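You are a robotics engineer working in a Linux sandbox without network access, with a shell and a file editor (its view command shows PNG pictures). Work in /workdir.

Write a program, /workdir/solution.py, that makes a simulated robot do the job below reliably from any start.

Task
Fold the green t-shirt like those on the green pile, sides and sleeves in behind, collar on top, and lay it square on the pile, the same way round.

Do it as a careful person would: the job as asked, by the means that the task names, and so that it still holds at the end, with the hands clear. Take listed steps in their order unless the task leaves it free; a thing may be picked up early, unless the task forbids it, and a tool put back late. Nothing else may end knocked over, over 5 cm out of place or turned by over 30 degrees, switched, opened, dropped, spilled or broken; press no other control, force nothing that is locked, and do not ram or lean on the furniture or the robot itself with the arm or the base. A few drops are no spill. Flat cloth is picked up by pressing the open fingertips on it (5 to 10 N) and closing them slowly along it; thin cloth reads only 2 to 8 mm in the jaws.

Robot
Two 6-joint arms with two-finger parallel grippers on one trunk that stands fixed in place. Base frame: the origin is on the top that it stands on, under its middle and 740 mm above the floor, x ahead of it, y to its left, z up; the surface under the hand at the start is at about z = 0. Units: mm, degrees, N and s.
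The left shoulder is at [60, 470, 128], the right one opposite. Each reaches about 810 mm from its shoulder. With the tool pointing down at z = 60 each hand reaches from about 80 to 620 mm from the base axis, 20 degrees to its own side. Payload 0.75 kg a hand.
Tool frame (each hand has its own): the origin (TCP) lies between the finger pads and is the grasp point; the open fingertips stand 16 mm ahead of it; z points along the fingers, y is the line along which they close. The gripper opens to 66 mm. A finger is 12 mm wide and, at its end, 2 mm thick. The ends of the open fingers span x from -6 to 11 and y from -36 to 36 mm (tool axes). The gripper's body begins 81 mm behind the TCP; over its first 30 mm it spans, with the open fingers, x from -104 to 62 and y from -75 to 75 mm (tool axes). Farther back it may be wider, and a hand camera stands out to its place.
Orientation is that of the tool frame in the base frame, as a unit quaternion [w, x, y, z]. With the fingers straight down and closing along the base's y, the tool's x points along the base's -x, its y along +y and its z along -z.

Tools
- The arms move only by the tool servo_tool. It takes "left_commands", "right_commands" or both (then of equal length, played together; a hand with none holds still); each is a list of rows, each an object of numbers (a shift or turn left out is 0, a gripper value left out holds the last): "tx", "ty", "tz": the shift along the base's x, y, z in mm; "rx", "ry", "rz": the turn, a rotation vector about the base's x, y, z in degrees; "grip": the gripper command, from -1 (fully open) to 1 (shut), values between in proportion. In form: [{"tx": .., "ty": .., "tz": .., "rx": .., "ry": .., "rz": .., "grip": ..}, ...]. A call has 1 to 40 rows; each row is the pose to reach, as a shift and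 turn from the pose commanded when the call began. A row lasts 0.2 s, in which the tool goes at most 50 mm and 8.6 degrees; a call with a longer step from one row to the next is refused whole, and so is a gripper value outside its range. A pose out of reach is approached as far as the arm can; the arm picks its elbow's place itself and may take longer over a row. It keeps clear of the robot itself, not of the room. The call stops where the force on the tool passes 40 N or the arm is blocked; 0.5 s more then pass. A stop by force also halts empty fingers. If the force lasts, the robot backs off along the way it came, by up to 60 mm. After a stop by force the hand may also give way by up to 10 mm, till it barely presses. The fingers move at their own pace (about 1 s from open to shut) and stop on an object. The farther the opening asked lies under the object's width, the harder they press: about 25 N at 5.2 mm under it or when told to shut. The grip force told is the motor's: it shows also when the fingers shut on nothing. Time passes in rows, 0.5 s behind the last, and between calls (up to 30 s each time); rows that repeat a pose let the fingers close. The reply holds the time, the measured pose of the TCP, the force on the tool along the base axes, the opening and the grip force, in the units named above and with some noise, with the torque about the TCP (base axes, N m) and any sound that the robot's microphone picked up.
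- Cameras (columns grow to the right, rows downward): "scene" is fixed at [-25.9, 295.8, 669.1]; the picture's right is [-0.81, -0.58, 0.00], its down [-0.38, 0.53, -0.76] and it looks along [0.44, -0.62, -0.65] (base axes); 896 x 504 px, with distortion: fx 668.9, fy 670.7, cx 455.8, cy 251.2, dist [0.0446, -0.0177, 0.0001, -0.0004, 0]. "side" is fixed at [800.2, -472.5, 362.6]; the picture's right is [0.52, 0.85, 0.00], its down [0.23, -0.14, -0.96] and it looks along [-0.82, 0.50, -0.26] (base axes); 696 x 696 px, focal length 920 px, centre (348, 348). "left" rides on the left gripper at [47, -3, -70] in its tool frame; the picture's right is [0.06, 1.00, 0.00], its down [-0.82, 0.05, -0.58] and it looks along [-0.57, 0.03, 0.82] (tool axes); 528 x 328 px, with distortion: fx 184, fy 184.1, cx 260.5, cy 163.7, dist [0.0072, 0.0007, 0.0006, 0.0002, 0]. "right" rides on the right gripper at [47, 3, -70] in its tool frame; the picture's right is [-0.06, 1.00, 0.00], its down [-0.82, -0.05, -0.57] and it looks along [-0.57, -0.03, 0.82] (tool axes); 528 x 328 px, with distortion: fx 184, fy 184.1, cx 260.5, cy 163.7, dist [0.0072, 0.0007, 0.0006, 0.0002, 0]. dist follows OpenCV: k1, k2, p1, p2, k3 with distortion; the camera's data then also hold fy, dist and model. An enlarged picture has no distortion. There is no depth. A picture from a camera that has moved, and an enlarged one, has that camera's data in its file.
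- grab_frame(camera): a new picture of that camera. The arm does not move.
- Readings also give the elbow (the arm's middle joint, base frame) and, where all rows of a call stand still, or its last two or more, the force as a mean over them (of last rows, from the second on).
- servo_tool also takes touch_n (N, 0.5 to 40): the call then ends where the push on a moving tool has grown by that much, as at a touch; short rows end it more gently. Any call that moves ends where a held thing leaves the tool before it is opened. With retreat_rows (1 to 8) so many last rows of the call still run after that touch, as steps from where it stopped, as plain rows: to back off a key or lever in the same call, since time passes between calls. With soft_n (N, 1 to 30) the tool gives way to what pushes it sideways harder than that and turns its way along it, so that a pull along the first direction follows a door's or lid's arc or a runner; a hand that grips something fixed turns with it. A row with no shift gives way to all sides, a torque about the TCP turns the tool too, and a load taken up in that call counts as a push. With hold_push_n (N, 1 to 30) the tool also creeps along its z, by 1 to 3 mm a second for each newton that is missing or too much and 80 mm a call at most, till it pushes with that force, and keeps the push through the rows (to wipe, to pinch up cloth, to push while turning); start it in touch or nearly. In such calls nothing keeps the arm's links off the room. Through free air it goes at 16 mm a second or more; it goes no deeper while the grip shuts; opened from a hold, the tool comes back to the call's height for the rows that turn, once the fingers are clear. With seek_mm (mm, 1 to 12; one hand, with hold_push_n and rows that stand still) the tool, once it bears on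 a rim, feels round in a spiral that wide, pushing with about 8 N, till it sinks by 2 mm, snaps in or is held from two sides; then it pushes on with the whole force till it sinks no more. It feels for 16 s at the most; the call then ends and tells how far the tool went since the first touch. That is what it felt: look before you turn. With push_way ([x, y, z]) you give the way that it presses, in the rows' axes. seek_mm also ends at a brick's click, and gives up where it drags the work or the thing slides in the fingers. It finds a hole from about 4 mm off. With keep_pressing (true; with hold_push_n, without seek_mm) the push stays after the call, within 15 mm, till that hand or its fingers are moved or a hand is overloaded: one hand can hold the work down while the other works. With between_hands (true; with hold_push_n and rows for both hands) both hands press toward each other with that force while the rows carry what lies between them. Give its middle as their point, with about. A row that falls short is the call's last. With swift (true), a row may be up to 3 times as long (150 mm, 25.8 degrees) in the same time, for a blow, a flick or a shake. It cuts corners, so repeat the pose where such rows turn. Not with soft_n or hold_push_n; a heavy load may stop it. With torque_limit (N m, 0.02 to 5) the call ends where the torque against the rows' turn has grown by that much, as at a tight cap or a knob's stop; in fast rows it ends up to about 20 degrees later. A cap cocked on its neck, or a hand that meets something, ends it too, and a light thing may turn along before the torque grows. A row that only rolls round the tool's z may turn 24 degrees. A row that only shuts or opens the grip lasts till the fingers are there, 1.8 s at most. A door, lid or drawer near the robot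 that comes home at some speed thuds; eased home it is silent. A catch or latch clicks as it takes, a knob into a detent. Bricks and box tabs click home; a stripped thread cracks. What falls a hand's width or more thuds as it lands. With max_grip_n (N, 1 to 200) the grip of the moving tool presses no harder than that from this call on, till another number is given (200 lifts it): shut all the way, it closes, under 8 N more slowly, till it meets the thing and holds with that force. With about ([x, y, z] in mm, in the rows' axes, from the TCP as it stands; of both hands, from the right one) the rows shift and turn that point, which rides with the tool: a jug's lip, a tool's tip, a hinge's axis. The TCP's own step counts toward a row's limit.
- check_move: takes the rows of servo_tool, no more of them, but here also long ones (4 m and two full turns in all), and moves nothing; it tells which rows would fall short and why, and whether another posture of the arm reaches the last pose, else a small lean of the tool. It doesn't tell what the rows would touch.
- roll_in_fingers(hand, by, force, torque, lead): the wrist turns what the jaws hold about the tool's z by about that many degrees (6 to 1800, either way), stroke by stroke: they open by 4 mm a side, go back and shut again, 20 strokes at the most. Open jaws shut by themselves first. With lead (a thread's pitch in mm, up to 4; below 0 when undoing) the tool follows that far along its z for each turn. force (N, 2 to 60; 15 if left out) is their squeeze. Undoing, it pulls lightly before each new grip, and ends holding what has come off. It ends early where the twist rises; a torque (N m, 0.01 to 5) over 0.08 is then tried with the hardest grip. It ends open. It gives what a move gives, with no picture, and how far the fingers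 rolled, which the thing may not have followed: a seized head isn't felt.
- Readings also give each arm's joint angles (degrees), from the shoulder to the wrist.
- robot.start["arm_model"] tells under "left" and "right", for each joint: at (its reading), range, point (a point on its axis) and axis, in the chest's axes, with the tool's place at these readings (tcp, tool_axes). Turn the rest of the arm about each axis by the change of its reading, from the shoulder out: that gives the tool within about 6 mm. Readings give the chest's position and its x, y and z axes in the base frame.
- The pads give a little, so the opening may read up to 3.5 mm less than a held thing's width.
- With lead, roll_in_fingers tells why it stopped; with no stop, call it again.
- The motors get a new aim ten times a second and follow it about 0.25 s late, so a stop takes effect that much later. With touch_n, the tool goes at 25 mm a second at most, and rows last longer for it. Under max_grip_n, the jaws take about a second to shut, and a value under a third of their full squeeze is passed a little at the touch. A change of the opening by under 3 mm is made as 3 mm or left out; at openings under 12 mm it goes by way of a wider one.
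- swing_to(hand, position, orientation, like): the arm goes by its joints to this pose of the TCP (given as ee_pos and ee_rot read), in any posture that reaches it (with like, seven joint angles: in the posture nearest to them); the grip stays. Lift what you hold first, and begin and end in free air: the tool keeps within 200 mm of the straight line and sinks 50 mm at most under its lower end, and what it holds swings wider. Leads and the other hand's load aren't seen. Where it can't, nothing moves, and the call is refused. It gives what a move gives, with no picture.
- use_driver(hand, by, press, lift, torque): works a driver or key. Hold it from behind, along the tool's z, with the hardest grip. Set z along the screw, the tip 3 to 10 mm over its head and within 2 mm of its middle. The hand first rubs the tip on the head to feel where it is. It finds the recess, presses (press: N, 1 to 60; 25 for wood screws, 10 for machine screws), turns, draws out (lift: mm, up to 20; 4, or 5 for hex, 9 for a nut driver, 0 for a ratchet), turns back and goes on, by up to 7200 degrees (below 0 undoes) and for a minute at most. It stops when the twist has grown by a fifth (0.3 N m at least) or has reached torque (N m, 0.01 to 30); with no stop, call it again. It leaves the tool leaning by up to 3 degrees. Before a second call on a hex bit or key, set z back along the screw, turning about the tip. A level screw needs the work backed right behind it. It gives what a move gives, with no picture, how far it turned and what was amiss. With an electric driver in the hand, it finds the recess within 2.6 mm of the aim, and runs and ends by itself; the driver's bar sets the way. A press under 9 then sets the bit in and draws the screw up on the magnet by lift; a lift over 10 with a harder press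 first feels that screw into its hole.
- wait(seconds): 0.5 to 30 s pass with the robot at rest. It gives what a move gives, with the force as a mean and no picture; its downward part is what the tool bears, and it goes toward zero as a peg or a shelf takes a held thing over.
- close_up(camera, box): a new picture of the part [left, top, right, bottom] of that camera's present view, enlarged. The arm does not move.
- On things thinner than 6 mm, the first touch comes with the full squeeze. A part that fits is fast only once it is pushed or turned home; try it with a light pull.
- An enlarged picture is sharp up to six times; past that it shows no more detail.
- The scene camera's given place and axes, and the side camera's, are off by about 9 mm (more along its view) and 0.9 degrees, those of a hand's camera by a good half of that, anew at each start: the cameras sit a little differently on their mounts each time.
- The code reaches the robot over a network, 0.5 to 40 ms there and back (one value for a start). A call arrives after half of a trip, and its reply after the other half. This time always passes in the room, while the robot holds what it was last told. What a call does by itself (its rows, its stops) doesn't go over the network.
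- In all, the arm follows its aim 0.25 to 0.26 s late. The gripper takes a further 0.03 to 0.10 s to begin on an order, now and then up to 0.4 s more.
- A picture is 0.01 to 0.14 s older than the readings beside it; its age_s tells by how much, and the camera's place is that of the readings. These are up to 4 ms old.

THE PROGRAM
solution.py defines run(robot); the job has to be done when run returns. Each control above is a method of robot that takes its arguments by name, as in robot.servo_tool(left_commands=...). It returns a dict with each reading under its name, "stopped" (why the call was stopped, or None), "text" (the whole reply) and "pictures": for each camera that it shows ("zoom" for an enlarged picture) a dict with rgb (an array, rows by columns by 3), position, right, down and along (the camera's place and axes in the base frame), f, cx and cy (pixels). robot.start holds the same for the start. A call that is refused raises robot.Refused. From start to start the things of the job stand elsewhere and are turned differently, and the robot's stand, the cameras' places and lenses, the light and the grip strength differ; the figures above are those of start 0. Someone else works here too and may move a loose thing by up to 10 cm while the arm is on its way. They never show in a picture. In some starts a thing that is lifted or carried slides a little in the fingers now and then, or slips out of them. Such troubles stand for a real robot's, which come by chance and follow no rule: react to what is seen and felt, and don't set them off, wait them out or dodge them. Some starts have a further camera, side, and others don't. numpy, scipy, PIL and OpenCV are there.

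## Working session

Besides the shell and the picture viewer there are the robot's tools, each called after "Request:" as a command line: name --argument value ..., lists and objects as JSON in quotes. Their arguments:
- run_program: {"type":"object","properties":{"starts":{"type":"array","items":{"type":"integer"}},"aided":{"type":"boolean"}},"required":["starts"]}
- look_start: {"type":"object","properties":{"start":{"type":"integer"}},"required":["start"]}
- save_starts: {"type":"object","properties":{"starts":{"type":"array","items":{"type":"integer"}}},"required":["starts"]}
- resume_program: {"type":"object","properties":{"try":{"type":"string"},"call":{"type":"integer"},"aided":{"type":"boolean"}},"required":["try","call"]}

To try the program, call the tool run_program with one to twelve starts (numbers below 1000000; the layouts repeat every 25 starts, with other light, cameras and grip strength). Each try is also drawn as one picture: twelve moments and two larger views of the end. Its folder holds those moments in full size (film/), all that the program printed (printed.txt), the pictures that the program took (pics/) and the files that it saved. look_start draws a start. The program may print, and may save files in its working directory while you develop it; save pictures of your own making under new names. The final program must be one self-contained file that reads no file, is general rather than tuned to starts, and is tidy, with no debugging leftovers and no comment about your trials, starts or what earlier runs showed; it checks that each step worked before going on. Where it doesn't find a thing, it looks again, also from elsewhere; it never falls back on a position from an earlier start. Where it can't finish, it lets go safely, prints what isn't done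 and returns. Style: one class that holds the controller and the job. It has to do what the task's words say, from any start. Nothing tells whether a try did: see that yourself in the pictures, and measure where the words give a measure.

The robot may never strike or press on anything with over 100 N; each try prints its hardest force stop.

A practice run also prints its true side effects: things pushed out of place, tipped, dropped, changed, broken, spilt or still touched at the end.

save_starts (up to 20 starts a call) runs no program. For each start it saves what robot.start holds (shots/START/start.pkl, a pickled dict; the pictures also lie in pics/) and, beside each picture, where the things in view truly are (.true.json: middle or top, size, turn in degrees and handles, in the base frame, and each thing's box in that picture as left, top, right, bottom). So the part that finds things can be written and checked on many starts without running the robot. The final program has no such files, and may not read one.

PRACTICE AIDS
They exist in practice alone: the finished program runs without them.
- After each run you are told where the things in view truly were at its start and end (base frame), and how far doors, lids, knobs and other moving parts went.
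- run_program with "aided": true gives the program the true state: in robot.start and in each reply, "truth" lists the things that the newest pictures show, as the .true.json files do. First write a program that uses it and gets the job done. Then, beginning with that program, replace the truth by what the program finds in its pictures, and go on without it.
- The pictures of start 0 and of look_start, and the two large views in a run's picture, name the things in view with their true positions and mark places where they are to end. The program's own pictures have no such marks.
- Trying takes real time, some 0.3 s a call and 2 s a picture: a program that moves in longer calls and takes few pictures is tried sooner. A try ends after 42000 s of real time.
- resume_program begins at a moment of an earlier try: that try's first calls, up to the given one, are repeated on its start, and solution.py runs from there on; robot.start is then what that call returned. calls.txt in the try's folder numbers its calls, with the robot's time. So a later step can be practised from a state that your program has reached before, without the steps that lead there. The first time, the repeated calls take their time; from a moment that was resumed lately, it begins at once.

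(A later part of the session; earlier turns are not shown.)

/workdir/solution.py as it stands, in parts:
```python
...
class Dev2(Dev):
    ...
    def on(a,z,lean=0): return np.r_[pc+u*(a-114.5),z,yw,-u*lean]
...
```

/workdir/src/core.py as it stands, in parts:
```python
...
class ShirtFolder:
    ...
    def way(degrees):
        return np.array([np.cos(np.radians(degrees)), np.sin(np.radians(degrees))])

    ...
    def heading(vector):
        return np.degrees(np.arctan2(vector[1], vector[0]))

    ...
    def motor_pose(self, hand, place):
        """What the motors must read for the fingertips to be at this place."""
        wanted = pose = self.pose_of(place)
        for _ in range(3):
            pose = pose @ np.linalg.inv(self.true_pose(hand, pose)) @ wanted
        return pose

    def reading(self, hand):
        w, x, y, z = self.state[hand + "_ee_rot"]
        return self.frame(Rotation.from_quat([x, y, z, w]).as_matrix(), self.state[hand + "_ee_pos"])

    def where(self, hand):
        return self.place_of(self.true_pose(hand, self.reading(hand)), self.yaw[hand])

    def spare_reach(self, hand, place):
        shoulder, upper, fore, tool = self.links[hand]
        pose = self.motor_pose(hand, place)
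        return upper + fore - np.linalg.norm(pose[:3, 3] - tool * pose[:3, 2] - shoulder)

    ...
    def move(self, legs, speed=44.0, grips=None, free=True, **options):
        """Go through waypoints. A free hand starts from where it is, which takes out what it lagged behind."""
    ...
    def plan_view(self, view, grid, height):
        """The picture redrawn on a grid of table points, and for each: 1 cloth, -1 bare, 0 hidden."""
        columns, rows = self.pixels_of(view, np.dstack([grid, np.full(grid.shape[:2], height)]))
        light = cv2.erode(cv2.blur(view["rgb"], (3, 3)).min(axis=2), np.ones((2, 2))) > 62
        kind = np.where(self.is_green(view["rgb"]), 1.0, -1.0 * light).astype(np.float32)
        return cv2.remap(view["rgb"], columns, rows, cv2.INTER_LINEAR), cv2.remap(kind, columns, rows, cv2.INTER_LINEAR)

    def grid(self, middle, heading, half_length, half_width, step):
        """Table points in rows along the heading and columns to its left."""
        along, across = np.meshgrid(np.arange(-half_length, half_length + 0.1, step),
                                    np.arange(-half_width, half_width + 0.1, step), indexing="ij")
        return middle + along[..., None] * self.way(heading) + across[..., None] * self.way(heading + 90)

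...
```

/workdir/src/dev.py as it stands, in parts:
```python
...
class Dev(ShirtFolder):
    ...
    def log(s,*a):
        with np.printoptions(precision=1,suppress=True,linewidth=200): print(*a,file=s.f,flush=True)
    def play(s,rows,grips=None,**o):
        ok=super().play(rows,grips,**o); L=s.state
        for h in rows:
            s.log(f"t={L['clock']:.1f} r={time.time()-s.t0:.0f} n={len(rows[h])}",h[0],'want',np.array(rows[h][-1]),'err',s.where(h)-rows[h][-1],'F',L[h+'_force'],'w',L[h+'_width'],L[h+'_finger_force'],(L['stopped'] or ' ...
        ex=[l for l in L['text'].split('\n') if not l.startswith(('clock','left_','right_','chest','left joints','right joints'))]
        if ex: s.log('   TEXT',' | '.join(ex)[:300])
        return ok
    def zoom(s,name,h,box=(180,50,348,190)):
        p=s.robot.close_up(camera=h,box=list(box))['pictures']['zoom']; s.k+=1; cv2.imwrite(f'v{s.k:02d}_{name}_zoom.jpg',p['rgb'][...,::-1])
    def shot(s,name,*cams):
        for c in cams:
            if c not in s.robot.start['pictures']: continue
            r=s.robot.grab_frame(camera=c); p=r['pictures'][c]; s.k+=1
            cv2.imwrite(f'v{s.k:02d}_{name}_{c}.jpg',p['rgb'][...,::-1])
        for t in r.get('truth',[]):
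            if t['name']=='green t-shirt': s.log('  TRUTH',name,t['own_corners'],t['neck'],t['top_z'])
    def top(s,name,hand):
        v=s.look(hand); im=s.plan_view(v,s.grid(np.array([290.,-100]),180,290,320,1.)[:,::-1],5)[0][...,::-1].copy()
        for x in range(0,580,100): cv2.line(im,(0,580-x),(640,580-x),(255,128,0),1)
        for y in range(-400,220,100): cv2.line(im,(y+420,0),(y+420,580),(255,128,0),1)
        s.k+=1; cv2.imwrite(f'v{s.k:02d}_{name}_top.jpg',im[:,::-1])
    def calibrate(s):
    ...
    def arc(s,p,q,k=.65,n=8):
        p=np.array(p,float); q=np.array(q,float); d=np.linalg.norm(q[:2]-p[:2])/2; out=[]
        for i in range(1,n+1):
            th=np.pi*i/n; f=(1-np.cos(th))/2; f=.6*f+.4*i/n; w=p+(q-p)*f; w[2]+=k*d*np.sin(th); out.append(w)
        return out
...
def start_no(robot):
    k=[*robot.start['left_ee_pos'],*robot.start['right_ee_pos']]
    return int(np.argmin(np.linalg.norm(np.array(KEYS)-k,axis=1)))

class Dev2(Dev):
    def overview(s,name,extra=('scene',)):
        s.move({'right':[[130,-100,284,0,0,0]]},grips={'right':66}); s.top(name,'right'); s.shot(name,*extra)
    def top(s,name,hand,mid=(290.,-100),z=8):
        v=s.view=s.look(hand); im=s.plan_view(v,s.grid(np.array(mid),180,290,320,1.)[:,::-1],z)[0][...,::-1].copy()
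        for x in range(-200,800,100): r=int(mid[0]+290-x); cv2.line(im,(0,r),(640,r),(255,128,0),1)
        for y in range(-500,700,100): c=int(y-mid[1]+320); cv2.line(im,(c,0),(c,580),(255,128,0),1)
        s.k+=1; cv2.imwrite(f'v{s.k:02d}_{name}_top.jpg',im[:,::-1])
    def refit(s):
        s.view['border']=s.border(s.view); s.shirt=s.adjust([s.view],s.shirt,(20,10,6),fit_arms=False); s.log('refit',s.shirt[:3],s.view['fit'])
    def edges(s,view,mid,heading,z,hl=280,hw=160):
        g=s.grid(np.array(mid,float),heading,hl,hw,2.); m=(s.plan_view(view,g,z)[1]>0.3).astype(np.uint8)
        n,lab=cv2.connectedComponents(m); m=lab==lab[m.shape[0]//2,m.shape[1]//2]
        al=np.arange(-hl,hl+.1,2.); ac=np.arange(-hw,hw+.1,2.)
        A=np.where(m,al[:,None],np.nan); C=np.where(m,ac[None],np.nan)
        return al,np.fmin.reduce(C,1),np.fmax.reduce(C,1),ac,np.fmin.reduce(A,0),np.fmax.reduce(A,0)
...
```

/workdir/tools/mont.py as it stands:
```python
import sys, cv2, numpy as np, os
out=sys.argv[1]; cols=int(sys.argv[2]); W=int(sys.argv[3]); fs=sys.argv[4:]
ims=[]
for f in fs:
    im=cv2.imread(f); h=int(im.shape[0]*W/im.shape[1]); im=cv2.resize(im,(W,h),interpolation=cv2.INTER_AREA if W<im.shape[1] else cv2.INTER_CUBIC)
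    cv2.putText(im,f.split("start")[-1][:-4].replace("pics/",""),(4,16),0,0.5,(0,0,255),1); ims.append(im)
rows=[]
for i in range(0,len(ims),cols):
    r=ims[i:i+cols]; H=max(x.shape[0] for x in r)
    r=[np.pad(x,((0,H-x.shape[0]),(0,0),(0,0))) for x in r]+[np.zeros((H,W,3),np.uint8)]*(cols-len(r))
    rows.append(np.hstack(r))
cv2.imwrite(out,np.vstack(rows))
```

View /workdir/view/m.png

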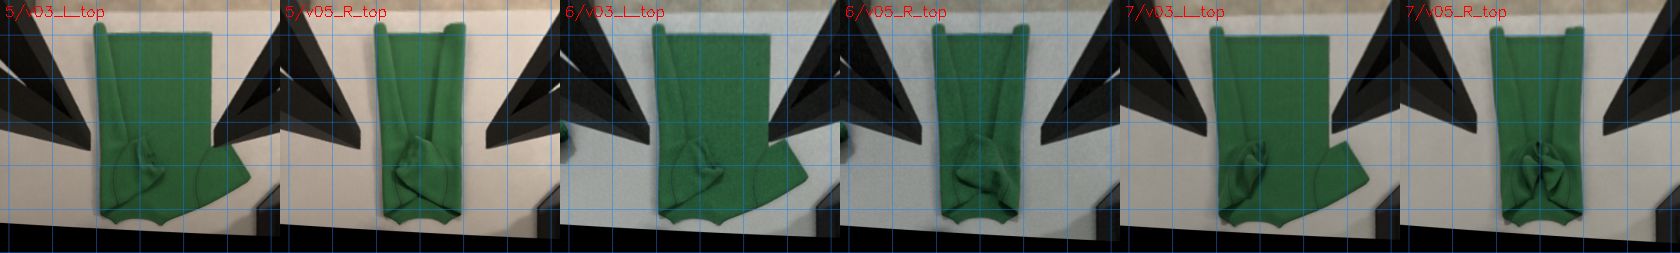

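```bash
cd /workdir; for i in 5 6; do grep -v TRUTH runs/010_start$i/log.txt | sed -n '16,30p' | cut -c1-220; done; grep -n "" runs/007_start3/log.txt | tail -14 | cut -c1-200
```

```text
{'name': 'folded green t-shirt', 'centre': [359.0, 378.0, 31.0], 'size': [189.0, 229.0, 21.0], 'yaw': 93.0, 'tilt': 0, 'foot_top_z': [21.0, 42.0]}
t=51.3 r=45 n=8 l want [210.6 132.7  28.    0.1   0.    0. ] err [ 1.3  1.6  2.3  0.5  0.4 -0.4] F [0.0, -0.6, 2.2] w 36.1 0.0 
t=52.2 r=51 n=2 l want [210.6 132.7   6.    0.1   0.    0. ] err [ 1.3  0.1 -0.6  0.4  0.2 -0. ] F [0.3, 0.1, 2.5] w 36.1 0.1 
t=54.9 r=112 n=11 l want [210.6 117.7   6.    0.1   0.    0. ] err [ 1.1  2.4 -2.8  0.1  0.1 -0.1] F [-0.7, 5.4, 8.8] w 2.2 32.8 
t=56.2 r=147 n=3 l want [ 211.2 -131.3   14.     0.1    0.   -14. ] err [ 2.4  7.6 -2.7  0.2 -0.3  1.1] F [-2.4, 9.9, -0.2] w 2.2 33.5 
t=59.8 r=225 n=7 l want [ 211.2 -139.3   79.     0.1    0.   -20. ] err [ -0.2   3.9 -23.4   0.1  -0.6   2.7] F [-0.5, 0.2, -2.0] w 36.3 0.0 
t=63.1 r=227 n=14 l want [300. 400. 280. -20.   0.   0.] err [ 0.2 -7.9 20.8  0.2 -2.  -2.6] F [0.9, 0.5, -2.3] w 66.0 0.1 
t=65.4 r=230 n=9 r want [ 130. -100.  284.    0.    0.    0.] err [ 2.  -3.5 -5.2  0.5  0.5 -1.4] F [-0.5, -4.5, -4.5] w 66.0 0.0 
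refit [287.2 -98.5  -0.5] (np.float64(0.649746192893401), 128)
t=68.1 r=233 n=10 r want [ 210.  -333.8   28.    -0.5    0.     0. ] err [-2.4  3.2 11.2 -0.1  0.6  1. ] F [0.2, 1.0, 1.5] w 36.1 0.0 
t=69.2 r=237 n=3 r want [ 210.  -333.8    6.    -0.5    0.     0. ] err [-1.1  0.6 -0.6 -0.   0.2  0.1] F [0.5, 0.5, 2.2] w 36.1 0.2 
t=72.4 r=298 n=11 r want [ 210.2 -318.8    6.    -0.5    0.     0. ] err [-0.5 -2.9 -4.7 -0.7  0.2 -0.1] F [1.4, -2.2, 6.2] w 2.2 33.1 
t=73.6 r=322 n=3 r want [212.5 -69.8  14.   -0.5   0.    0. ] err [-2.  -6.9  4.5  0.1 -0.4 -1. ] F [-1.9, -5.1, 0.3] w 2.2 32.9 
t=75.9 r=354 n=7 r want [212.5 -54.8  84.   -0.5   0.    0. ] err [-1.2 -7.1 -9.  -0.4 -0.9 -2.3] F [0.3, -0.2, -2.0] w 36.3 0.1 
t=77.6 r=355 n=6 r want [ 130. -100.  284.    0.    0.    0.] err [ 0.3 10.4  2.8  0.1  0.4 -0. ] F [0.7, -1.6, -2.5] w 66.0 0.1 
{'name': 'folded green t-shirt', 'centre': [317.0, 309.0, 31.0], 'size': [189.0, 229.0, 21.0], 'yaw': 115.0, 'tilt': 0, 'foot_top_z': [21.0, 42.0]}
t=51.0 r=45 n=8 l want [215.1 133.5  28.  -14.6   0.    0. ] err [-0.3  3.   1.8  0.7  0.4 -0.5] F [-0.1, -1.0, 2.1] w 35.9 0.1 
t=52.0 r=51 n=2 l want [215.1 133.5   6.  -14.6   0.    0. ] err [ 0.6  0.4 -0.7  0.3  0.2 -0.2] F [-0.2, -0.9, 1.7] w 35.9 0.0 
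t=54.7 r=110 n=11 l want [211.3 118.9   6.  -14.6   0.    0. ] err [ 2.2  2.8 -4.5 -0.3 -0.1 -0.5] F [-0.9, 5.4, 8.1] w 2.3 31.1 
t=56.0 r=147 n=3 l want [ 212.4 -129.9   14.    15.4    0.   -14. ] err [-0.8  1.5 -3.5 -0.7 -0.1  1.5] F [-3.1, 9.5, -0.7] w 2.1 30.3 
t=58.8 r=217 n=7 l want [ 212.4 -137.9   79.    15.4    0.   -20. ] err [ -2.4   4.2 -25.2  -0.6  -0.6   3. ] F [-0.5, 0.5, -2.3] w 36.1 0.0 
t=62.1 r=221 n=14 l want [300. 400. 280. -20.   0.   0.] err [ 2.7 -7.5 24.3  0.8 -2.6 -2.8] F [-0.5, -0.6, -2.3] w 65.9 0.1 
t=64.4 r=223 n=9 r want [ 130. -100.  284.    0.    0.   -0.] err [ 0.6 -3.6 -0.7  0.7  0.8 -1.3] F [0.5, -4.8, -3.1] w 65.9 0.0 
refit [287.5 -94.6  -0.8] (np.float64(0.5330396475770925), 121)
t=67.2 r=226 n=10 r want [ 213.7 -329.    28.    14.2    0.     0. ] err [ 0.4  4.4  6.8 -0.1 -0.1  1.4] F [0.3, 0.6, 3.0] w 35.9 0.1 
t=68.1 r=231 n=2 r want [ 213.7 -329.     6.    14.2    0.     0. ] err [ 0.1 -0.7 -0.2 -0.5 -0.2 -0.1] F [0.9, -0.7, 2.4] w 35.9 0.0 
t=70.8 r=283 n=11 r want [ 210.  -314.4    6.    14.2    0.     0. ] err [ 1.3 -3.6 -3.5 -0.7 -0.  -0.2] F [0.3, -4.5, 9.6] w 2.1 27.0 
t=72.2 r=312 n=3 r want [212.9 -65.5  14.  -15.8   0.  -20. ] err [ 0.  -2.9  2.4  0.2 -0.2 -1.1] F [-2.9, -6.2, 0.4] w 2.1 26.9 
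t=74.5 r=338 n=7 r want [212.9 -50.5  84.  -15.8   0.  -20. ] err [ 2.  -4.8 -9.7 -1.  -0.9 -2.6] F [0.7, -0.3, -2.9] w 36.1 0.0 
t=76.2 r=339 n=6 r want [ 130. -100.  284.    0.    0.   -0.] err [ 1.3  6.8  2.3 -0.1 -0.1  0.3] F [0.5, 0.5, -2.3] w 65.9 0.1 
16:t=51.9 r=45 n=16 r want [485.1  59.4  28.    0.   42.    0. ] err [ -9.2 -24.9 118.8   1.3  -1.7  -0.4] F [-1.2, -2.4, 1.0] w 36.0 0.1 
17:t=54.6 r=55 n=10 l want [205.1 128.3   6.    0.    0.    0. ] err [-0.2 -5.3  5.8 -0.1  0.4 -0.9] F [0.0, -2.3, 1.4] w 44.0 0.2 
18:t=54.6 r=55 n=10 r want [485.1  59.4   6.    0.   42.    0. ] err [ 1.4 -4.9 -3.4  0.4  0.4 -0.9] F [2.8, 7.3, 4.0] w 36.3 0.9 
19:t=57.7 r=110 n=13 l want [205.1 109.3   6.    0.    0.    0. ] err [ 2.5 -0.9 -5.7  0.2  0.3 -0.7] F [-1.4, 6.3, 8.6] w 5.8 2.9 
20:t=57.7 r=110 n=13 r want [485.1  44.4   6.    0.   42.    0. ] err [ 1.7  2.7 -3.1  0.6  1.7  0.6] F [5.1, 8.2, 6.3] w 4.2 3.1 
21:  TRUTH pinch [[500.0, 55.0, 10.0], [518.0, -253.0, 2.0], [171.0, -343.0, 3.0], [174.0, 131.0, 2.0]] [82.0, -91.0, 2.0] 23.0
22:t=59.8 r=149 n=16 l want [ 205.2 -113.7   14.     0.     0.   -12. ] err [  1.3 140.3  62.9   0.2   0.3   7.8] F [-1.7, 5.3, -0.3] w 3.2 20.8 
23:t=59.8 r=149 n=16 r want [485.1 -48.6  14.    0.   30.   10. ] err [-4.6 52.1  6.5  0.1  6.4 -7.5] F [3.7, 7.5, -2.2] w 2.6 20.9 
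24:  TRUTH end [[493.0, 13.0, 25.0], [518.0, -253.0, 2.0], [171.0, -343.0, 3.0], [180.0, 54.0, 71.0]] [82.0, -91.0, 2.0] 97.0
25:t=62.4 r=182 n=8 l want [ 205.2 -123.7   89.     0.     0.   -12. ] err [  1.9 138.2  55.5   0.2   0.2   8.4] F [-0.3, 2.7, -2.6] w 36.2 0.1 
26:t=62.4 r=182 n=8 r want [485.1 -68.6  89.    0.   30.   10. ] err [-4.6 52.5  1.5  0.9  5.9 -7.5] F [0.4, -0.6, -2.6] w 35.5 0.1 
27:t=64.9 r=184 n=10 l want [300. 400. 280. -20.   0.   0.] err [-2.9 -6.3  7.5  0.2 -1.9 -1.8] F [-0.9, 0.3, -2.3] w 65.9 0.1 
28:t=64.9 r=184 n=10 r want [ 130. -100.  284.    0.    0.    0.] err [ 7.3  3.9 15.3 -1.1  1.8 -0.7] F [-0.2, -0.2, -2.4] w 65.4 0.0 
29:  TRUTH C [[497.0, 44.0, 4.0], [518.0, -253.0, 2.0], [171.0, -343.0, 3.0], [202.0, 42.0, 33.0]] [82.0, -91.0, 2.0] 38.0
```

```bash
cd /workdir; cat > exp/e8.py <<'EOF'
def run(robot):
    s=Dev2(robot); var=start_no(robot)
    s.calibrate()
    def piles(tag):
        P=sorted([t for t in robot.grab_frame(camera='left')['truth'] if t['name'].startswith('folded')],key=lambda t:-t['centre'][2])
        s.log('  PILE',tag,[(t['centre'],t['yaw'],t['tilt']) for t in P]); return P
    s.move({'left':[[200,300,240,0,0,0]]}); P=piles('start'); p=P[-1]
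    pc=np.array(p['centre'][:2]); ph=p['yaw']-90; w=s.way(ph+90); h='left'
    lean=[20,10,30][var%3]
    def at(d,z,sg): return np.r_[pc+w*d,z,ph-90,-sg*w*lean]
    s.move({h:[at(125,110,1),at(125,9,1)]},grips={h:66}); s.move({h:[at(100-100,9,1)]},speed=15,free=False); s.shot('pushed','side','scene')
    s.move({h:[at(20,9,1),at(30,110,1),np.r_[pc-w*100-[120,0],240,0,0,0]]}); P=piles('there'); s.shot('there','left')
    p=P[-1]; pc=np.array(p['centre'][:2]); ph=p['yaw']-90; w=s.way(ph+90)
    s.move({h:[at(-125,110,-1),at(-125,9,-1)]},grips={h:66}); s.move({h:[at(0,9,-1)]},speed=15,free=False); s.shot('back','side','scene')
    s.move({h:[at(-20,9,-1),at(-30,110,-1),[200,300,240,0,0,0]]}); piles('back')
EOF
cat src/core.py src/dev.py exp/e8.py > solution.py; python -c "import solution"
```

```text
(no output)
```

Request:
run_program --starts '[2,4,6]' --aided true

```text
start 2: the program ran to its end; ended at 71 s after 42 calls; force stops 0; side effects: sports tee is still touched; picture: runs/011_start2/film.png
truly, at the start (base frame, mm): green t-shirt middle [279.0, -100.0, 2.0], its own corners (two of the hem, then the upper outer ends) [[510.0, 67.0, 2.0], [510.0, -266.0, 2.0], [164.0, -352.0, 3.0], [164.0, 152.0, 3.0]], the middle of its top edge [76.0, -100.0, 2.0], 100% lying open; folded green t-shirt middle [247.0, 269.0, 31.0], turned 85.0 degrees; folded green t-shirt middle [249.0, 282.0, 10.0], turned 83.0 degrees
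truly, at the end (base frame, mm): green t-shirt middle [259.0, -11.0, 3.0], its own corners (two of the hem, then the upper outer ends) [[516.0, 111.0, 2.0], [455.0, -216.0, 2.0], [102.0, -238.0, 2.0], [175.0, 214.0, 12.0]], the middle of its top edge [64.0, 26.0, 2.0], 100% lying open; folded green t-shirt middle [263.0, 283.0, 31.0], turned 77.0 degrees; folded green t-shirt middle [266.0, 292.0, 10.0], turned 75.0 degrees

start 4: the program ran to its end; ended at 69 s after 42 calls; force stops 0; side effects: none; picture: runs/011_start4/film.png
truly, at the start (base frame, mm): green t-shirt middle [279.0, -100.0, 2.0], its own corners (two of the hem, then the upper outer ends) [[510.0, 67.0, 2.0], [510.0, -266.0, 2.0], [164.0, -352.0, 3.0], [164.0, 152.0, 3.0]], the middle of its top edge [76.0, -100.0, 2.0], 100% lying open; folded green t-shirt middle [359.0, 368.0, 31.0], turned 90.0 degrees; folded green t-shirt middle [360.0, 377.0, 10.0], turned 88.0 degrees
truly, at the end (base frame, mm): green t-shirt middle [279.0, -100.0, 2.0], its own corners (two of the hem, then the upper outer ends) [[510.0, 67.0, 2.0], [510.0, -266.0, 2.0], [164.0, -352.0, 3.0], [164.0, 152.0, 3.0]], the middle of its top edge [76.0, -100.0, 2.0], 100% lying open; folded green t-shirt middle [358.0, 386.0, 31.0], turned 86.0 degrees; folded green t-shirt middle [357.0, 391.0, 10.0], turned 85.0 degrees

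start 6: the program ran to its end; ended at 67 s after 42 calls; force stops 0; side effects: none; picture: runs/011_start6/film.png
truly, at the start (base frame, mm): green t-shirt middle [279.0, -100.0, 2.0], its own corners (two of the hem, then the upper outer ends) [[510.0, 67.0, 2.0], [511.0, -266.0, 2.0], [164.0, -352.0, 3.0], [164.0, 153.0, 3.0]], the middle of its top edge [76.0, -100.0, 2.0], 100% lying open; folded green t-shirt middle [317.0, 309.0, 31.0], turned 115.0 degrees; folded green t-shirt middle [315.0, 319.0, 10.0], turned 113.0 degrees
truly, at the end (base frame, mm): green t-shirt middle [279.0, -100.0, 2.0], its own corners (two of the hem, then the upper outer ends) [[510.0, 67.0, 2.0], [511.0, -266.0, 2.0], [164.0, -352.0, 3.0], [164.0, 153.0, 3.0]], the middle of its top edge [76.0, -100.0, 2.0], 100% lying open; folded green t-shirt middle [307.0, 334.0, 31.0], turned 112.0 degrees; folded green t-shirt middle [305.0, 339.0, 10.0], turned 111.0 degrees
```

```bash
cd /workdir; for i in 2 4 6; do tail -n +15 runs/011_start$i/log.txt | grep -v TRUTH | cut -c1-200; done
```

```text
t=49.9 r=46 n=4 l want [200. 300. 240.   0.   0.   0.] err [ 1.   2.4  2.7 -0.2  0.5  0.7] F [2.6, -1.0, 3.1] w 66.0 0.0 
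  PILE start [([247.0, 269.0, 31.0], 85.0, 0), ([249.0, 282.0, 10.0], 83.0, 0)]
t=54.0 r=50 n=17 l want [264.2 406.1   9.  -97.   -3.7 -29.8] err [-2.8 -1.3  3.7 -0.4 -0.7 -0.5] F [1.5, -0.2, 1.8] w 66.0 0.0 
t=56.3 r=65 n=9 l want [249.  282.    9.  -97.   -3.7 -29.8] err [-7.6  4.5 -0.3 -0.4 -1.3  0.1] F [-2.4, 2.6, 1.5] w 66.0 0.1 
t=60.5 r=71 n=18 l want [116.8 182.7 240.    0.    0.    0. ] err [ 5.3 -0.8 -2.7 -0.2  0.1  1.6] F [-0.9, 3.3, -2.8] w 66.0 0.1 
  PILE there [([234.0, 184.0, 31.0], 86.0, 0), ([236.0, 195.0, 10.0], 83.0, 0)]
t=64.3 r=77 n=16 l want [220.8  70.9   9.  -97.    3.7  29.8] err [-3.2 -2.9  3.6 -0.2 -0.7  0.2] F [-0.8, -0.5, 1.1] w 66.0 0.1 
t=66.6 r=109 n=9 l want [236.  195.    9.  -97.    3.7  29.8] err [-3.7 -3.  -1.8  0.3 -1.3  0.9] F [1.1, -5.2, -1.6] w 66.0 0.0 
t=70.8 r=152 n=18 l want [200. 300. 240.   0.   0.   0.] err [ 4.2 -2.3  6.3 -0.4  1.   1. ] F [1.0, -2.0, 1.5] w 66.0 0.1 
  PILE back [([263.0, 283.0, 31.0], 77.0, 0), ([266.0, 292.0, 10.0], 75.0, 0)]
t=49.4 r=44 n=4 l want [200. 300. 240.   0.   0.   0.] err [ 0.2  1.2  4.9 -0.6  0.7  0.8] F [2.1, -3.0, 2.6] w 65.9 0.0 
  PILE start [([359.0, 368.0, 31.0], 90.0, 0), ([360.0, 377.0, 10.0], 88.0, 0)]
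t=52.9 r=47 n=15 l want [364.4 501.9   9.  -92.   -0.3 -10. ] err [-2.3  0.   2.3  0.4 -0.9 -0.9] F [0.9, 0.2, 0.3] w 65.9 0.0 
t=55.3 r=51 n=9 l want [360.  377.    9.  -92.   -0.3 -10. ] err [-6.5  4.9 -4.1  0.3 -1.8 -0.4] F [-0.8, 1.6, 0.4] w 65.9 0.0 
t=59.1 r=56 n=16 l want [236.5 277.1 240.    0.    0.    0. ] err [ 3.1 -1.   0.  -0.7 -0.3  2.2] F [-2.5, 2.7, -2.9] w 65.9 0.2 
  PILE there [([352.0, 281.0, 31.0], 90.0, 0), ([353.0, 289.0, 10.0], 88.0, 0)]
t=62.7 r=60 n=15 l want [348.6 164.1   9.  -92.    0.3  10. ] err [ 1.9  0.   4.4  0.7 -1.5 -0.4] F [0.0, 0.1, 2.2] w 65.9 0.0 
t=65.0 r=64 n=9 l want [353.  289.    9.  -92.    0.3  10. ] err [-2.7 -4.2 -1.9  0.9 -2.2 -0.2] F [2.7, -3.8, -1.4] w 65.9 0.0 
t=68.8 r=69 n=16 l want [200. 300. 240.   0.   0.   0.] err [ 4.4  3.3  1.2 -0.3 -0.4  2.8] F [1.1, -0.3, -2.2] w 65.9 0.0 
  PILE back [([358.0, 386.0, 31.0], 86.0, 0), ([357.0, 391.0, 10.0], 85.0, 0)]
t=49.6 r=45 n=4 l want [200. 300. 240.   0.   0.   0.] err [-0.2 -0.2  4.  -0.7  0.8  0.8] F [2.3, -1.6, 2.3] w 65.9 0.1 
  PILE start [([317.0, 309.0, 31.0], 115.0, 0), ([315.0, 319.0, 10.0], 113.0, 0)]
t=52.5 r=48 n=12 l want [266.2 434.1   9.  -67.    7.8 -18.4] err [-1.3  2.2  5.1 -0.2 -0.6 -0.5] F [0.7, -0.6, 2.3] w 65.9 0.1 
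t=54.8 r=52 n=9 l want [315.  319.    9.  -67.    7.8 -18.4] err [-8.2  6.  -3.3  0.1 -1.4 -0.4] F [-3.7, 2.1, 0.2] w 65.9 0.0 
t=58.0 r=57 n=13 l want [234.1 226.9 240.    0.    0.    0. ] err [ 4.4 -1.7 -0.1 -0.4 -0.1  1.5] F [-2.4, 3.3, -2.5] w 65.9 0.0 
  PILE there [([349.0, 237.0, 31.0], 116.0, 0), ([347.0, 246.0, 10.0], 114.0, 0)]
t=61.1 r=60 n=12 l want [397.8 131.8   9.  -66.   -8.1  18.3] err [ 1.9 -3.1  1.  -0.1 -0.6 -0.4] F [0.2, -1.2, 1.1] w 65.9 0.1 
t=63.4 r=64 n=9 l want [347.  246.    9.  -66.   -8.1  18.3] err [-0.8 -3.2 -3.9  0.5 -1.5 -0. ] F [3.6, -4.1, -2.0] w 65.9 0.1 
t=66.6 r=68 n=13 l want [200. 300. 240.   0.   0.   0.] err [ 4.4  0.9  7.3 -0.1  1.1  1.3] F [1.8, -2.5, 2.3] w 65.9 0.0 
  PILE back [([307.0, 334.0, 31.0], 112.0, 0), ([305.0, 339.0, 10.0], 111.0, 0)]
```

```bash
cd /workdir; cat >> src/dev.py <<'EOF'

class Dev3(Dev2):
    def fit(s,h,p,margin=7):
        p=np.array(p,float); rad=p[:2]-s.links[h][0][:2]; rad/=np.linalg.norm(rad)
        for _ in range(60):
            if s.spare_reach(h,p)>=margin: break
            p[4:]+=rad
        return p
    def go(s,legs,**o): return s.move({h:[s.fit(h,p) for p in w] for h,w in legs.items()},**o)
    def pinch(s,spec,push=7,rows=5,z0=0,high=70):
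        a={};b={};op={}
        for h,(p,out,o,yaw,lean) in spec.items():
            a[h]=np.r_[p+s.way(out)*o/2,z0+6,yaw,lean]; b[h]=a[h]-np.r_[s.way(out)*(o/2-3),0,0,0,0]; op[h]=o
            s.log('spare',h,s.spare_reach(h,a[h]))
        s.go({h:[a[h]+[0,0,high,0,0,0],a[h]+[0,0,22,0,0,0]] for h in a},grips=op)
        s.move({h:[a[h]] for h in a},speed=15)
        n0=3
        R={h:[a[h]]*n0+[a[h]+(b[h]-a[h])*(k+1)/rows for k in range(rows)]+[b[h]]*2 for h in a}
        G={h:[op[h]]*n0+list(np.linspace(op[h],0,rows+1)[1:])+[0,0] for h in a}
        s.play(R,G,hold_push_n=push,push_way=[0,0,-1])
        for h in a: s.aim[h][2,3]=s.reading(h)[2,3]-8
        return b
    def swiftly(s,h,b,e,k,rows):
        A=s.arc(b,e,k,n=24); R=[A[i].copy() for i in np.linspace(0,24,rows+1).round().astype(int)[1:]-1]
        tot=np.linalg.norm(e[3:]-b[3:]); R+=[e.copy() for _ in range(max(1,int(np.ceil(tot/22))-rows))]
        for i,r in enumerate(R): r[3:]=b[3:]+(e[3:]-b[3:])*min(1,max(22*(i+1)/max(tot,1),0) if tot>22*rows else (i+1)/rows)
        last=s.aim[h][:3,3]
        for r in R:
            d=s.motor_pose(h,r)[:3,3]-last; n=np.linalg.norm(d)
            if n>147: r[:3]-=d*(1-147/n)
            last=s.motor_pose(h,r)[:3,3]
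        s.play({h:R},swift=True)
    def drop(s,E,away,opening=36):
        s.play({h:[e,e,e]+[s.fit(h,e+np.r_[np.array(away[h])*f,0,0,0],2) for f in (.3,.6,1)] for h,e in E.items()},{h:opening for h in E})
        s.go({h:[np.r_[e[:3]+away[h]+[0,0,50],e[3:]]] for h,e in E.items()})
    def rect(s,view,mid,heading,z):
        g=s.grid(np.array(mid,float),0,260,260,2.); m=(s.plan_view(view,g,z)[1]>0.3).astype(np.uint8)
        n,lab=cv2.connectedComponents(cv2.morphologyEx(m,cv2.MORPH_OPEN,np.ones((3,3)))); P=g[lab==lab[130,130]]
        best=None
        for a in heading+np.arange(-45,45,.5):
            Q=P@np.array([s.way(a),s.way(a+90)]).T; lo,hi=np.percentile(Q,[1.5,98.5],axis=0); ar=np.prod(hi-lo)
            if best is None or ar<best[0]: best=ar,a,(lo+hi)/2,(hi-lo)/.97
        _,a,c,sz=best; c=c[0]*s.way(a)+c[1]*s.way(a+90); s.log('rect',c,a,sz); return c,a,sz
    def piles(s,tag):
        P=sorted([t for t in s.robot.grab_frame(camera='left')['truth'] if t['name'].startswith('folded')],key=lambda t:-t['centre'][2])
        s.log('  PILE',tag,[(t['centre'],t['yaw'],t['tilt']) for t in P]); return [(np.array(t['centre'][:2]),t['yaw']-90) for t in P]
    def shove(s,c0,a0,c1,a1,lean=15):
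        h='left'; d=(c1-c0)/np.linalg.norm(c1-c0); am=(a0+a1)/2; sg=-np.sign(d@s.way(am+90)); off=np.clip(-95*(d@s.way(am))/abs(d@s.way(am+90)),-70,70)
        def at(f,gap,z):
            a=a0+(a1-a0)*f; w=s.way(a+90); return np.r_[c0+(c1-c0)*f+s.way(a)*off+sg*w*(95+8+gap),z,a-90,-sg*w*lean]
        s.go({h:[at(0,25,120),at(0,25,9)]},grips={h:66}); s.move({h:[at(0,0,9),at(.5,0,9),at(1,0,9)]},speed=22,free=False)
        s.go({h:[at(1,25,9),at(1,35,120)]})
EOF
cat > exp/e9.py <<'EOF'
def run(robot):
    s=Dev3(robot); var=start_no(robot); s.calibrate(); F=97
    s.move({'left':[[200,300,240,0,0,0]]}); home=s.piles('start')
    def cuff(h,sg,x,v,o,k,rows,lean,dx=0,zend=14):
        hd=s.shirt[2]; b=s.pinch({h:(s.at(x,v*sg),hd+90*sg,o,hd,[0,0])})[h]
        e=np.r_[s.at(x+dx,sg*(2*F-v)),zend,hd,0,lean]
        if rows: s.swiftly(h,b,e,k,rows)
        else: s.move({h:s.arc(b,e,k)},free=False)
        s.drop({h:e},{h:np.array([0,-sg*12,30])})
    def corner(h,sg,k,rows,v1):
        hd=s.shirt[2]; y0=hd-45*sg; b=s.pinch({h:(s.at(493,149*sg),hd+45*sg,40,y0,s.way(-45)*12*(sg>0))})[h]
        e=s.fit(h,np.r_[s.at(493,sg*v1),12,hd,0,0])
        if rows: s.swiftly(h,b,e,k,rows)
        else: s.move({h:s.arc(b,e,k)},free=False)
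        s.drop({h:e},{h:np.array([0,-sg*8,30])})
    #   hemfirst  x   v   o  k rows leanL leanR dx
    P=[(0,210,218,36,.5,2,-40,0,0),(0,210,218,36,.5,3,-30,0,0),(0,210,218,36,.35,2,-40,20,-10),(0,210,218,36,.65,2,-40,-20,-10),
       (1,210,218,36,.5,2,-30,0,0),(2,210,218,36,.5,2,-30,0,0),(1,210,218,36,.5,0,-20,10,0),(2,210,218,36,.4,0,-20,10,0),(0,205,205,44,.5,3,-30,20,0)][var]
    hf,x,v,o,k,rows,lL,lR,dx=P
    for h,sg,lean in (('left',1,lL),('right',-1,lR)):
        if hf:
            corner(h,sg,.6,[0,0,2][hf],2*F-149)
            if h=='left': s.go({h:[[250,150,150,0,0,0]]})
            else: s.go({h:[[300,-250,120,0,0,0]]})
        cuff(h,sg,x,v,o,k,rows,lean,dx)
        if h=='left': s.go({'left':[[250,100,150,0,0,0],s.PARK['left']]},grips={'left':66})
        s.overview(h[0].upper())
        if h=='left': s.refit()
    al,lo,hi,ac,near,far=s.edges(s.view,s.at(285,0),s.shirt[2],8); s.log('lo',lo[30::20],'\nhi',hi[30::20])
    hem=285+np.nanmedian(far[70:90])+5; neck=285+np.nanmin(near); c=np.nanmedian((lo+hi)[100:220])/2; hd=s.shirt[2]
    V=[70,78,62][var%3]; SG={'left':1,'right':-1}; LN={'left':34,'right':28}
    s.go({'right':[[300,-250,150,90,0,20]]})
    b=s.pinch({h:(s.at(hem-20,c+g*V),hd,40,hd-90*g,[0,-g*LN[h]]) for h,g in SG.items()}); s.zoom('hem','left'); s.zoom('hem','right')
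    E={h:np.r_[s.at(neck+13+20,c+g*V),22,hd-90*g,-22,-g*25] for h,g in SG.items()}
    s.go({h:s.arc(b[h],E[h],.55) for h in SG},free=False); s.shot('over','side'); s.drop(E,{h:np.array([0,0,30]) for h in SG})
    s.go({'left':[[220,120,150,-60,0,0],s.PARK['left']],'right':[[200,-200,150,60,0,0]]}); s.overview('H',('side',))
    pc,a,sz=s.rect(s.view,s.at(180,c),hd,15)
    h='right'; goal=np.array([335.,-130]); mode=var%3
    if mode<2:
        r=np.array([[0,0],[60,45]][mode]); 
        def pose(f,z):
            t=a-180*np.clip((f-.1)/.9,0,1); q=pc+(goal-pc)*min(1,f*[2,1.6][mode]); return np.r_[q+r[0]*s.way(t)+r[1]*s.way(t+90),z,t+[90,130][mode],0,0]
        s.go({h:[pose(0,80),pose(0,30)]},grips={h:66}); s.move({h:[pose(0,10)]},speed=15); s.play({h:[pose(0,10)]*3},hold_push_n=4,push_way=[0,0,-1])
        z=s.where(h)[2]-1; s.aim[h][2,3]=s.reading(h)[2,3]-1
        s.move({h:[pose(f,z) for f in np.linspace(0,1,13)[1:]]},free=False); s.go({h:[pose(1,100)]})
    else:
        t=a; g=pc+(sz[0]/2-25)*s.way(t)+70*s.way(t+90); b=s.pinch({h:(g,t,56,t+90,[0,0])})[h]
        off=np.array([sz[0]/2-25,70.]); n=np.linalg.norm(off); R=n+85**2/n; an=s.heading(off); Q=g-R*s.way(t+an); Q1=goal-(R-n)*s.way(t-180+an)
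        W=[]
        for f in np.linspace(0,1,13)[1:]:
            tt=t-180*f; W.append(np.r_[Q+(Q1-Q)*min(1,f*3.5)+R*s.way(tt+an),12,tt+90,0,0])
        s.go({h:W},free=False); s.drop({h:s.fit(h,W[-1])},{h:np.array([-10,0,30])},opening=50)
    s.overview('S',('side',)); pc,a,sz=s.rect(s.view,goal,180,15); s.move({'right':[s.PARK['right']]})
    c0,a0=home[-1]; s.shove(c0,a0,np.array([np.clip(300,c0[0]-80,c0[0]+80),115]),a0/3); s.go({'left':[[150,130,240,0,0,0]]}); (qc,qa),_=s.piles('zone')
    V=[70,78,62][var//3]; w=s.way(a-90)
    b=s.pinch({h:(pc+s.way(a)*(sz[0]/2-25)+g*V*w,a,56,a-180-90*g,-g*w*27) for h,g in SG.items()},rows=6,high=110); s.zoom('nose','left'); s.zoom('nose','right')
    def both(mid,z,t,lean=0): return {h:np.r_[mid+g*(V+2)*s.way(t+90),z,t-90*g,-g*27*s.way(t+90)-lean*s.way(t)] for h,g in SG.items()}
    def via(ps,**o): s.go({h:[p[h] for p in ps] for h in SG},free=False,**o)
    m=(b['left'][:2]+b['right'][:2])/2; u=s.way(qa); t=a-180; G=sz[0]-20; on=lambda d:qc+u*(d-114.5)
    via([both(m+[15,0],80,t),both(m+[40,10],190,t),both(m+[30,50],270,t),both(on(-20),275,qa)],speed=35); s.shot('hang','side','scene')
    via([both(on(-15),42+G-15,qa),both(on(40),42+G-28,qa,4),both(on(110),42+G-90,qa,10),both(on(165),42+50,qa,15),both(on(229-24),42+16,qa,15)],speed=30); s.shot('laid','side','scene')
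    s.drop({h:s.fit(h,p) for h,p in both(on(229-24),42+16,qa,15).items()},{h:np.r_[u*12,30] for h in SG},opening=50)
    s.go({'right':[s.PARK['right']],'left':[np.r_[qc-u*130,260,qa,0,0]]},grips={h:66 for h in SG}); s.top('end','left',mid=qc.round(),z=55); s.shot('end','left','scene','side'); s.piles('end')
EOF
cat src/core.py src/dev.py exp/e9.py > solution.py; python -c "import solution"
```

```text
(no output)
```

Request:
run_program --starts '[0,1,2,3,4,5,6,7,8]' --aided true

```text
start 0: the program ran to its end; ended at 154 s after 95 calls; force stops 0; side effects: sports pile was pushed out of place; picture: runs/012_start0/film.png
truly, at the start (base frame, mm): green t-shirt middle [279.0, -100.0, 2.0], its own corners (two of the hem, then the upper outer ends) [[510.0, 67.0, 2.0], [511.0, -266.0, 2.0], [164.0, -352.0, 3.0], [164.0, 153.0, 3.0]], the middle of its top edge [76.0, -100.0, 2.0], 100% lying open; folded green t-shirt middle [387.0, 282.0, 31.0], turned 80.0 degrees; folded green t-shirt middle [391.0, 295.0, 10.0], turned 77.0 degrees
truly, at the end (base frame, mm): green t-shirt middle [342.0, 130.0, 51.0], its own corners (two of the hem, then the upper outer ends) [[236.0, 27.0, 26.0], [292.0, 219.0, 29.0], [298.0, 119.0, 47.0], [283.0, 129.0, 53.0]], the middle of its top edge [236.0, 133.0, 40.0], 31% lying open; folded green t-shirt middle [354.0, 121.0, 31.0], turned 89.0 degrees; folded green t-shirt middle [355.0, 128.0, 10.0], turned 87.0 degrees

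start 1: the program ran to its end; ended at 152 s after 95 calls; force stops 0; side effects: sports pile was pushed out of place; picture: runs/012_start1/film.png
truly, at the start (base frame, mm): green t-shirt middle [279.0, -100.0, 2.0], its own corners (two of the hem, then the upper outer ends) [[510.0, 67.0, 2.0], [511.0, -266.0, 2.0], [164.0, -352.0, 3.0], [164.0, 153.0, 3.0]], the middle of its top edge [76.0, -100.0, 2.0], 100% lying open; folded green t-shirt middle [374.0, 284.0, 31.0], turned 107.0 degrees; folded green t-shirt middle [372.0, 287.0, 10.0], turned 104.0 degrees
truly, at the end (base frame, mm): green t-shirt middle [366.0, 148.0, 48.0], its own corners (two of the hem, then the upper outer ends) [[312.0, -1.0, 2.0], [282.0, 244.0, 2.0], [301.0, 153.0, 51.0], [307.0, 128.0, 52.0]], the middle of its top edge [257.0, 139.0, 39.0], 34% lying open; folded green t-shirt middle [377.0, 136.0, 31.0], turned 98.0 degrees; folded green t-shirt middle [374.0, 136.0, 10.0], turned 96.0 degrees

start 2: the program ran to its end; ended at 153 s after 96 calls; force stops 0; side effects: sports pile was pushed out of place; picture: runs/012_start2/film.png
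truly, at the start (base frame, mm): green t-shirt middle [279.0, -100.0, 2.0], its own corners (two of the hem, then the upper outer ends) [[510.0, 67.0, 2.0], [510.0, -266.0, 2.0], [164.0, -352.0, 3.0], [164.0, 152.0, 3.0]], the middle of its top edge [76.0, -100.0, 2.0], 100% lying open; folded green t-shirt middle [247.0, 269.0, 31.0], turned 85.0 degrees; folded green t-shirt middle [249.0, 282.0, 10.0], turned 83.0 degrees
truly, at the end (base frame, mm): green t-shirt middle [237.0, 117.0, 52.0], its own corners (two of the hem, then the upper outer ends) [[155.0, 5.0, 2.0], [208.0, 174.0, 45.0], [173.0, 135.0, 55.0], [172.0, 98.0, 52.0]], the middle of its top edge [129.0, 125.0, 39.0], 34% lying open; folded green t-shirt middle [250.0, 125.0, 31.0], turned 91.0 degrees; folded green t-shirt middle [250.0, 131.0, 10.0], turned 89.0 degrees

start 3: the program ran to its end; ended at 151 s after 95 calls; force stops 0; side effects: sports pile was pushed out of place; picture: runs/012_start3/film.png
truly, at the start (base frame, mm): green t-shirt middle [279.0, -100.0, 2.0], its own corners (two of the hem, then the upper outer ends) [[510.0, 67.0, 2.0], [511.0, -266.0, 2.0], [164.0, -352.0, 3.0], [164.0, 153.0, 3.0]], the middle of its top edge [76.0, -100.0, 2.0], 100% lying open; folded green t-shirt middle [350.0, 247.0, 31.0], turned 94.0 degrees; folded green t-shirt middle [348.0, 253.0, 10.0], turned 92.0 degrees
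truly, at the end (base frame, mm): green t-shirt middle [337.0, 120.0, 49.0], its own corners (two of the hem, then the upper outer ends) [[261.0, -6.0, 2.0], [226.0, 215.0, 45.0], [304.0, 94.0, 47.0], [262.0, 78.0, 47.0]], the middle of its top edge [228.0, 137.0, 41.0], 33% lying open; folded green t-shirt middle [345.0, 129.0, 31.0], turned 95.0 degrees; folded green t-shirt middle [343.0, 131.0, 10.0], turned 92.0 degrees

start 4: the program ran to its end; ended at 179 s after 109 calls; force stops 0; side effects: sports pile was pushed out of place; picture: runs/012_start4/film.png
truly, at the start (base frame, mm): green t-shirt middle [279.0, -100.0, 2.0], its own corners (two of the hem, then the upper outer ends) [[510.0, 67.0, 2.0], [510.0, -266.0, 2.0], [164.0, -352.0, 3.0], [164.0, 152.0, 3.0]], the middle of its top edge [76.0, -100.0, 2.0], 100% lying open; folded green t-shirt middle [359.0, 368.0, 31.0], turned 90.0 degrees; folded green t-shirt middle [360.0, 377.0, 10.0], turned 88.0 degrees
truly, at the end (base frame, mm): green t-shirt middle [327.0, -146.0, 10.0], its own corners (two of the hem, then the upper outer ends) [[461.0, -103.0, 32.0], [294.0, -37.0, 8.0], [146.0, -71.0, 2.0], [331.0, -129.0, 15.0]], the middle of its top edge [402.0, -51.0, 2.0], 38% lying open; folded green t-shirt middle [341.0, 126.0, 31.0], turned 90.0 degrees; folded green t-shirt middle [340.0, 130.0, 10.0], turned 89.0 degrees

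start 5: the program ran to its end; ended at 178 s after 110 calls; force stops 0; side effects: sports pile was pushed out of place; picture: runs/012_start5/film.png
truly, at the start (base frame, mm): green t-shirt middle [279.0, -100.0, 2.0], its own corners (two of the hem, then the upper outer ends) [[510.0, 67.0, 2.0], [510.0, -266.0, 2.0], [164.0, -352.0, 3.0], [164.0, 152.0, 3.0]], the middle of its top edge [76.0, -100.0, 2.0], 100% lying open; folded green t-shirt middle [359.0, 378.0, 31.0], turned 93.0 degrees; folded green t-shirt middle [358.0, 385.0, 10.0], turned 91.0 degrees
truly, at the end (base frame, mm): green t-shirt middle [343.0, 124.0, 52.0], its own corners (two of the hem, then the upper outer ends) [[274.0, -9.0, 2.0], [262.0, 198.0, 43.0], [324.0, 111.0, 47.0], [270.0, 89.0, 47.0]], the middle of its top edge [238.0, 129.0, 39.0], 32% lying open; folded green t-shirt middle [354.0, 129.0, 31.0], turned 99.0 degrees; folded green t-shirt middle [352.0, 129.0, 10.0], turned 96.0 degrees

start 6: the program ran to its end; ended at 180 s after 109 calls; force stops 0; side effects: sports pile was pushed out of place; picture: runs/012_start6/film.png
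truly, at the start (base frame, mm): green t-shirt middle [279.0, -100.0, 2.0], its own corners (two of the hem, then the upper outer ends) [[510.0, 67.0, 2.0], [511.0, -266.0, 2.0], [164.0, -352.0, 3.0], [164.0, 153.0, 3.0]], the middle of its top edge [76.0, -100.0, 2.0], 100% lying open; folded green t-shirt middle [317.0, 309.0, 31.0], turned 115.0 degrees; folded green t-shirt middle [315.0, 319.0, 10.0], turned 113.0 degrees
truly, at the end (base frame, mm): green t-shirt middle [349.0, 142.0, 52.0], its own corners (two of the hem, then the upper outer ends) [[269.0, 28.0, 54.0], [252.0, 225.0, 9.0], [306.0, 135.0, 52.0], [307.0, 159.0, 56.0]], the middle of its top edge [239.0, 121.0, 41.0], 32% lying open; folded green t-shirt middle [354.0, 135.0, 31.0], turned 101.0 degrees; folded green t-shirt middle [352.0, 134.0, 10.0], turned 99.0 degrees

start 7: the program ran to its end; ended at 179 s after 109 calls; force stops 0; side effects: sports pile was pushed out of place; picture: runs/012_start7/film.png
truly, at the start (base frame, mm): green t-shirt middle [279.0, -100.0, 2.0], its own corners (two of the hem, then the upper outer ends) [[510.0, 67.0, 2.0], [510.0, -266.0, 2.0], [164.0, -352.0, 3.0], [164.0, 152.0, 3.0]], the middle of its top edge [76.0, -100.0, 2.0], 100% lying open; folded green t-shirt middle [357.0, 386.0, 31.0], turned 81.0 degrees; folded green t-shirt middle [360.0, 399.0, 10.0], turned 79.0 degrees
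truly, at the end (base frame, mm): green t-shirt middle [288.0, 79.0, 42.0], its own corners (two of the hem, then the upper outer ends) [[282.0, -41.0, 18.0], [210.0, 8.0, 27.0], [320.0, 156.0, 42.0], [309.0, 68.0, 43.0]], the middle of its top edge [314.0, 238.0, 25.0], 40% lying open; folded green t-shirt middle [318.0, 127.0, 31.0], turned 89.0 degrees; folded green t-shirt middle [319.0, 134.0, 10.0], turned 86.0 degrees

start 8: the program ran to its end; ended at 152 s after 96 calls; force stops 0; side effects: sports pile was pushed out of place; picture: runs/012_start8/film.png
truly, at the start (base frame, mm): green t-shirt middle [279.0, -100.0, 2.0], its own corners (two of the hem, then the upper outer ends) [[510.0, 67.0, 2.0], [510.0, -266.0, 2.0], [164.0, -352.0, 3.0], [164.0, 152.0, 3.0]], the middle of its top edge [76.0, -100.0, 2.0], 100% lying open; folded green t-shirt middle [349.0, 352.0, 31.0], turned 113.0 degrees; folded green t-shirt middle [346.0, 361.0, 10.0], turned 111.0 degrees
truly, at the end (base frame, mm): green t-shirt middle [366.0, 147.0, 46.0], its own corners (two of the hem, then the upper outer ends) [[350.0, -12.0, 2.0], [290.0, 201.0, 32.0], [259.0, 167.0, 37.0], [313.0, 87.0, 45.0]], the middle of its top edge [270.0, 123.0, 34.0], 34% lying open; folded green t-shirt middle [397.0, 144.0, 31.0], turned 114.0 degrees; folded green t-shirt middle [396.0, 151.0, 10.0], turned 112.0 degrees
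```

```bash
cd /workdir; python tools/mont.py view/m.png 5 340 $(for i in 0 1 2 3 8; do ls runs/012_start$i/v*{L,R,H,S,end}_top.jpg | sort; done)
```

```text
(no output)
```

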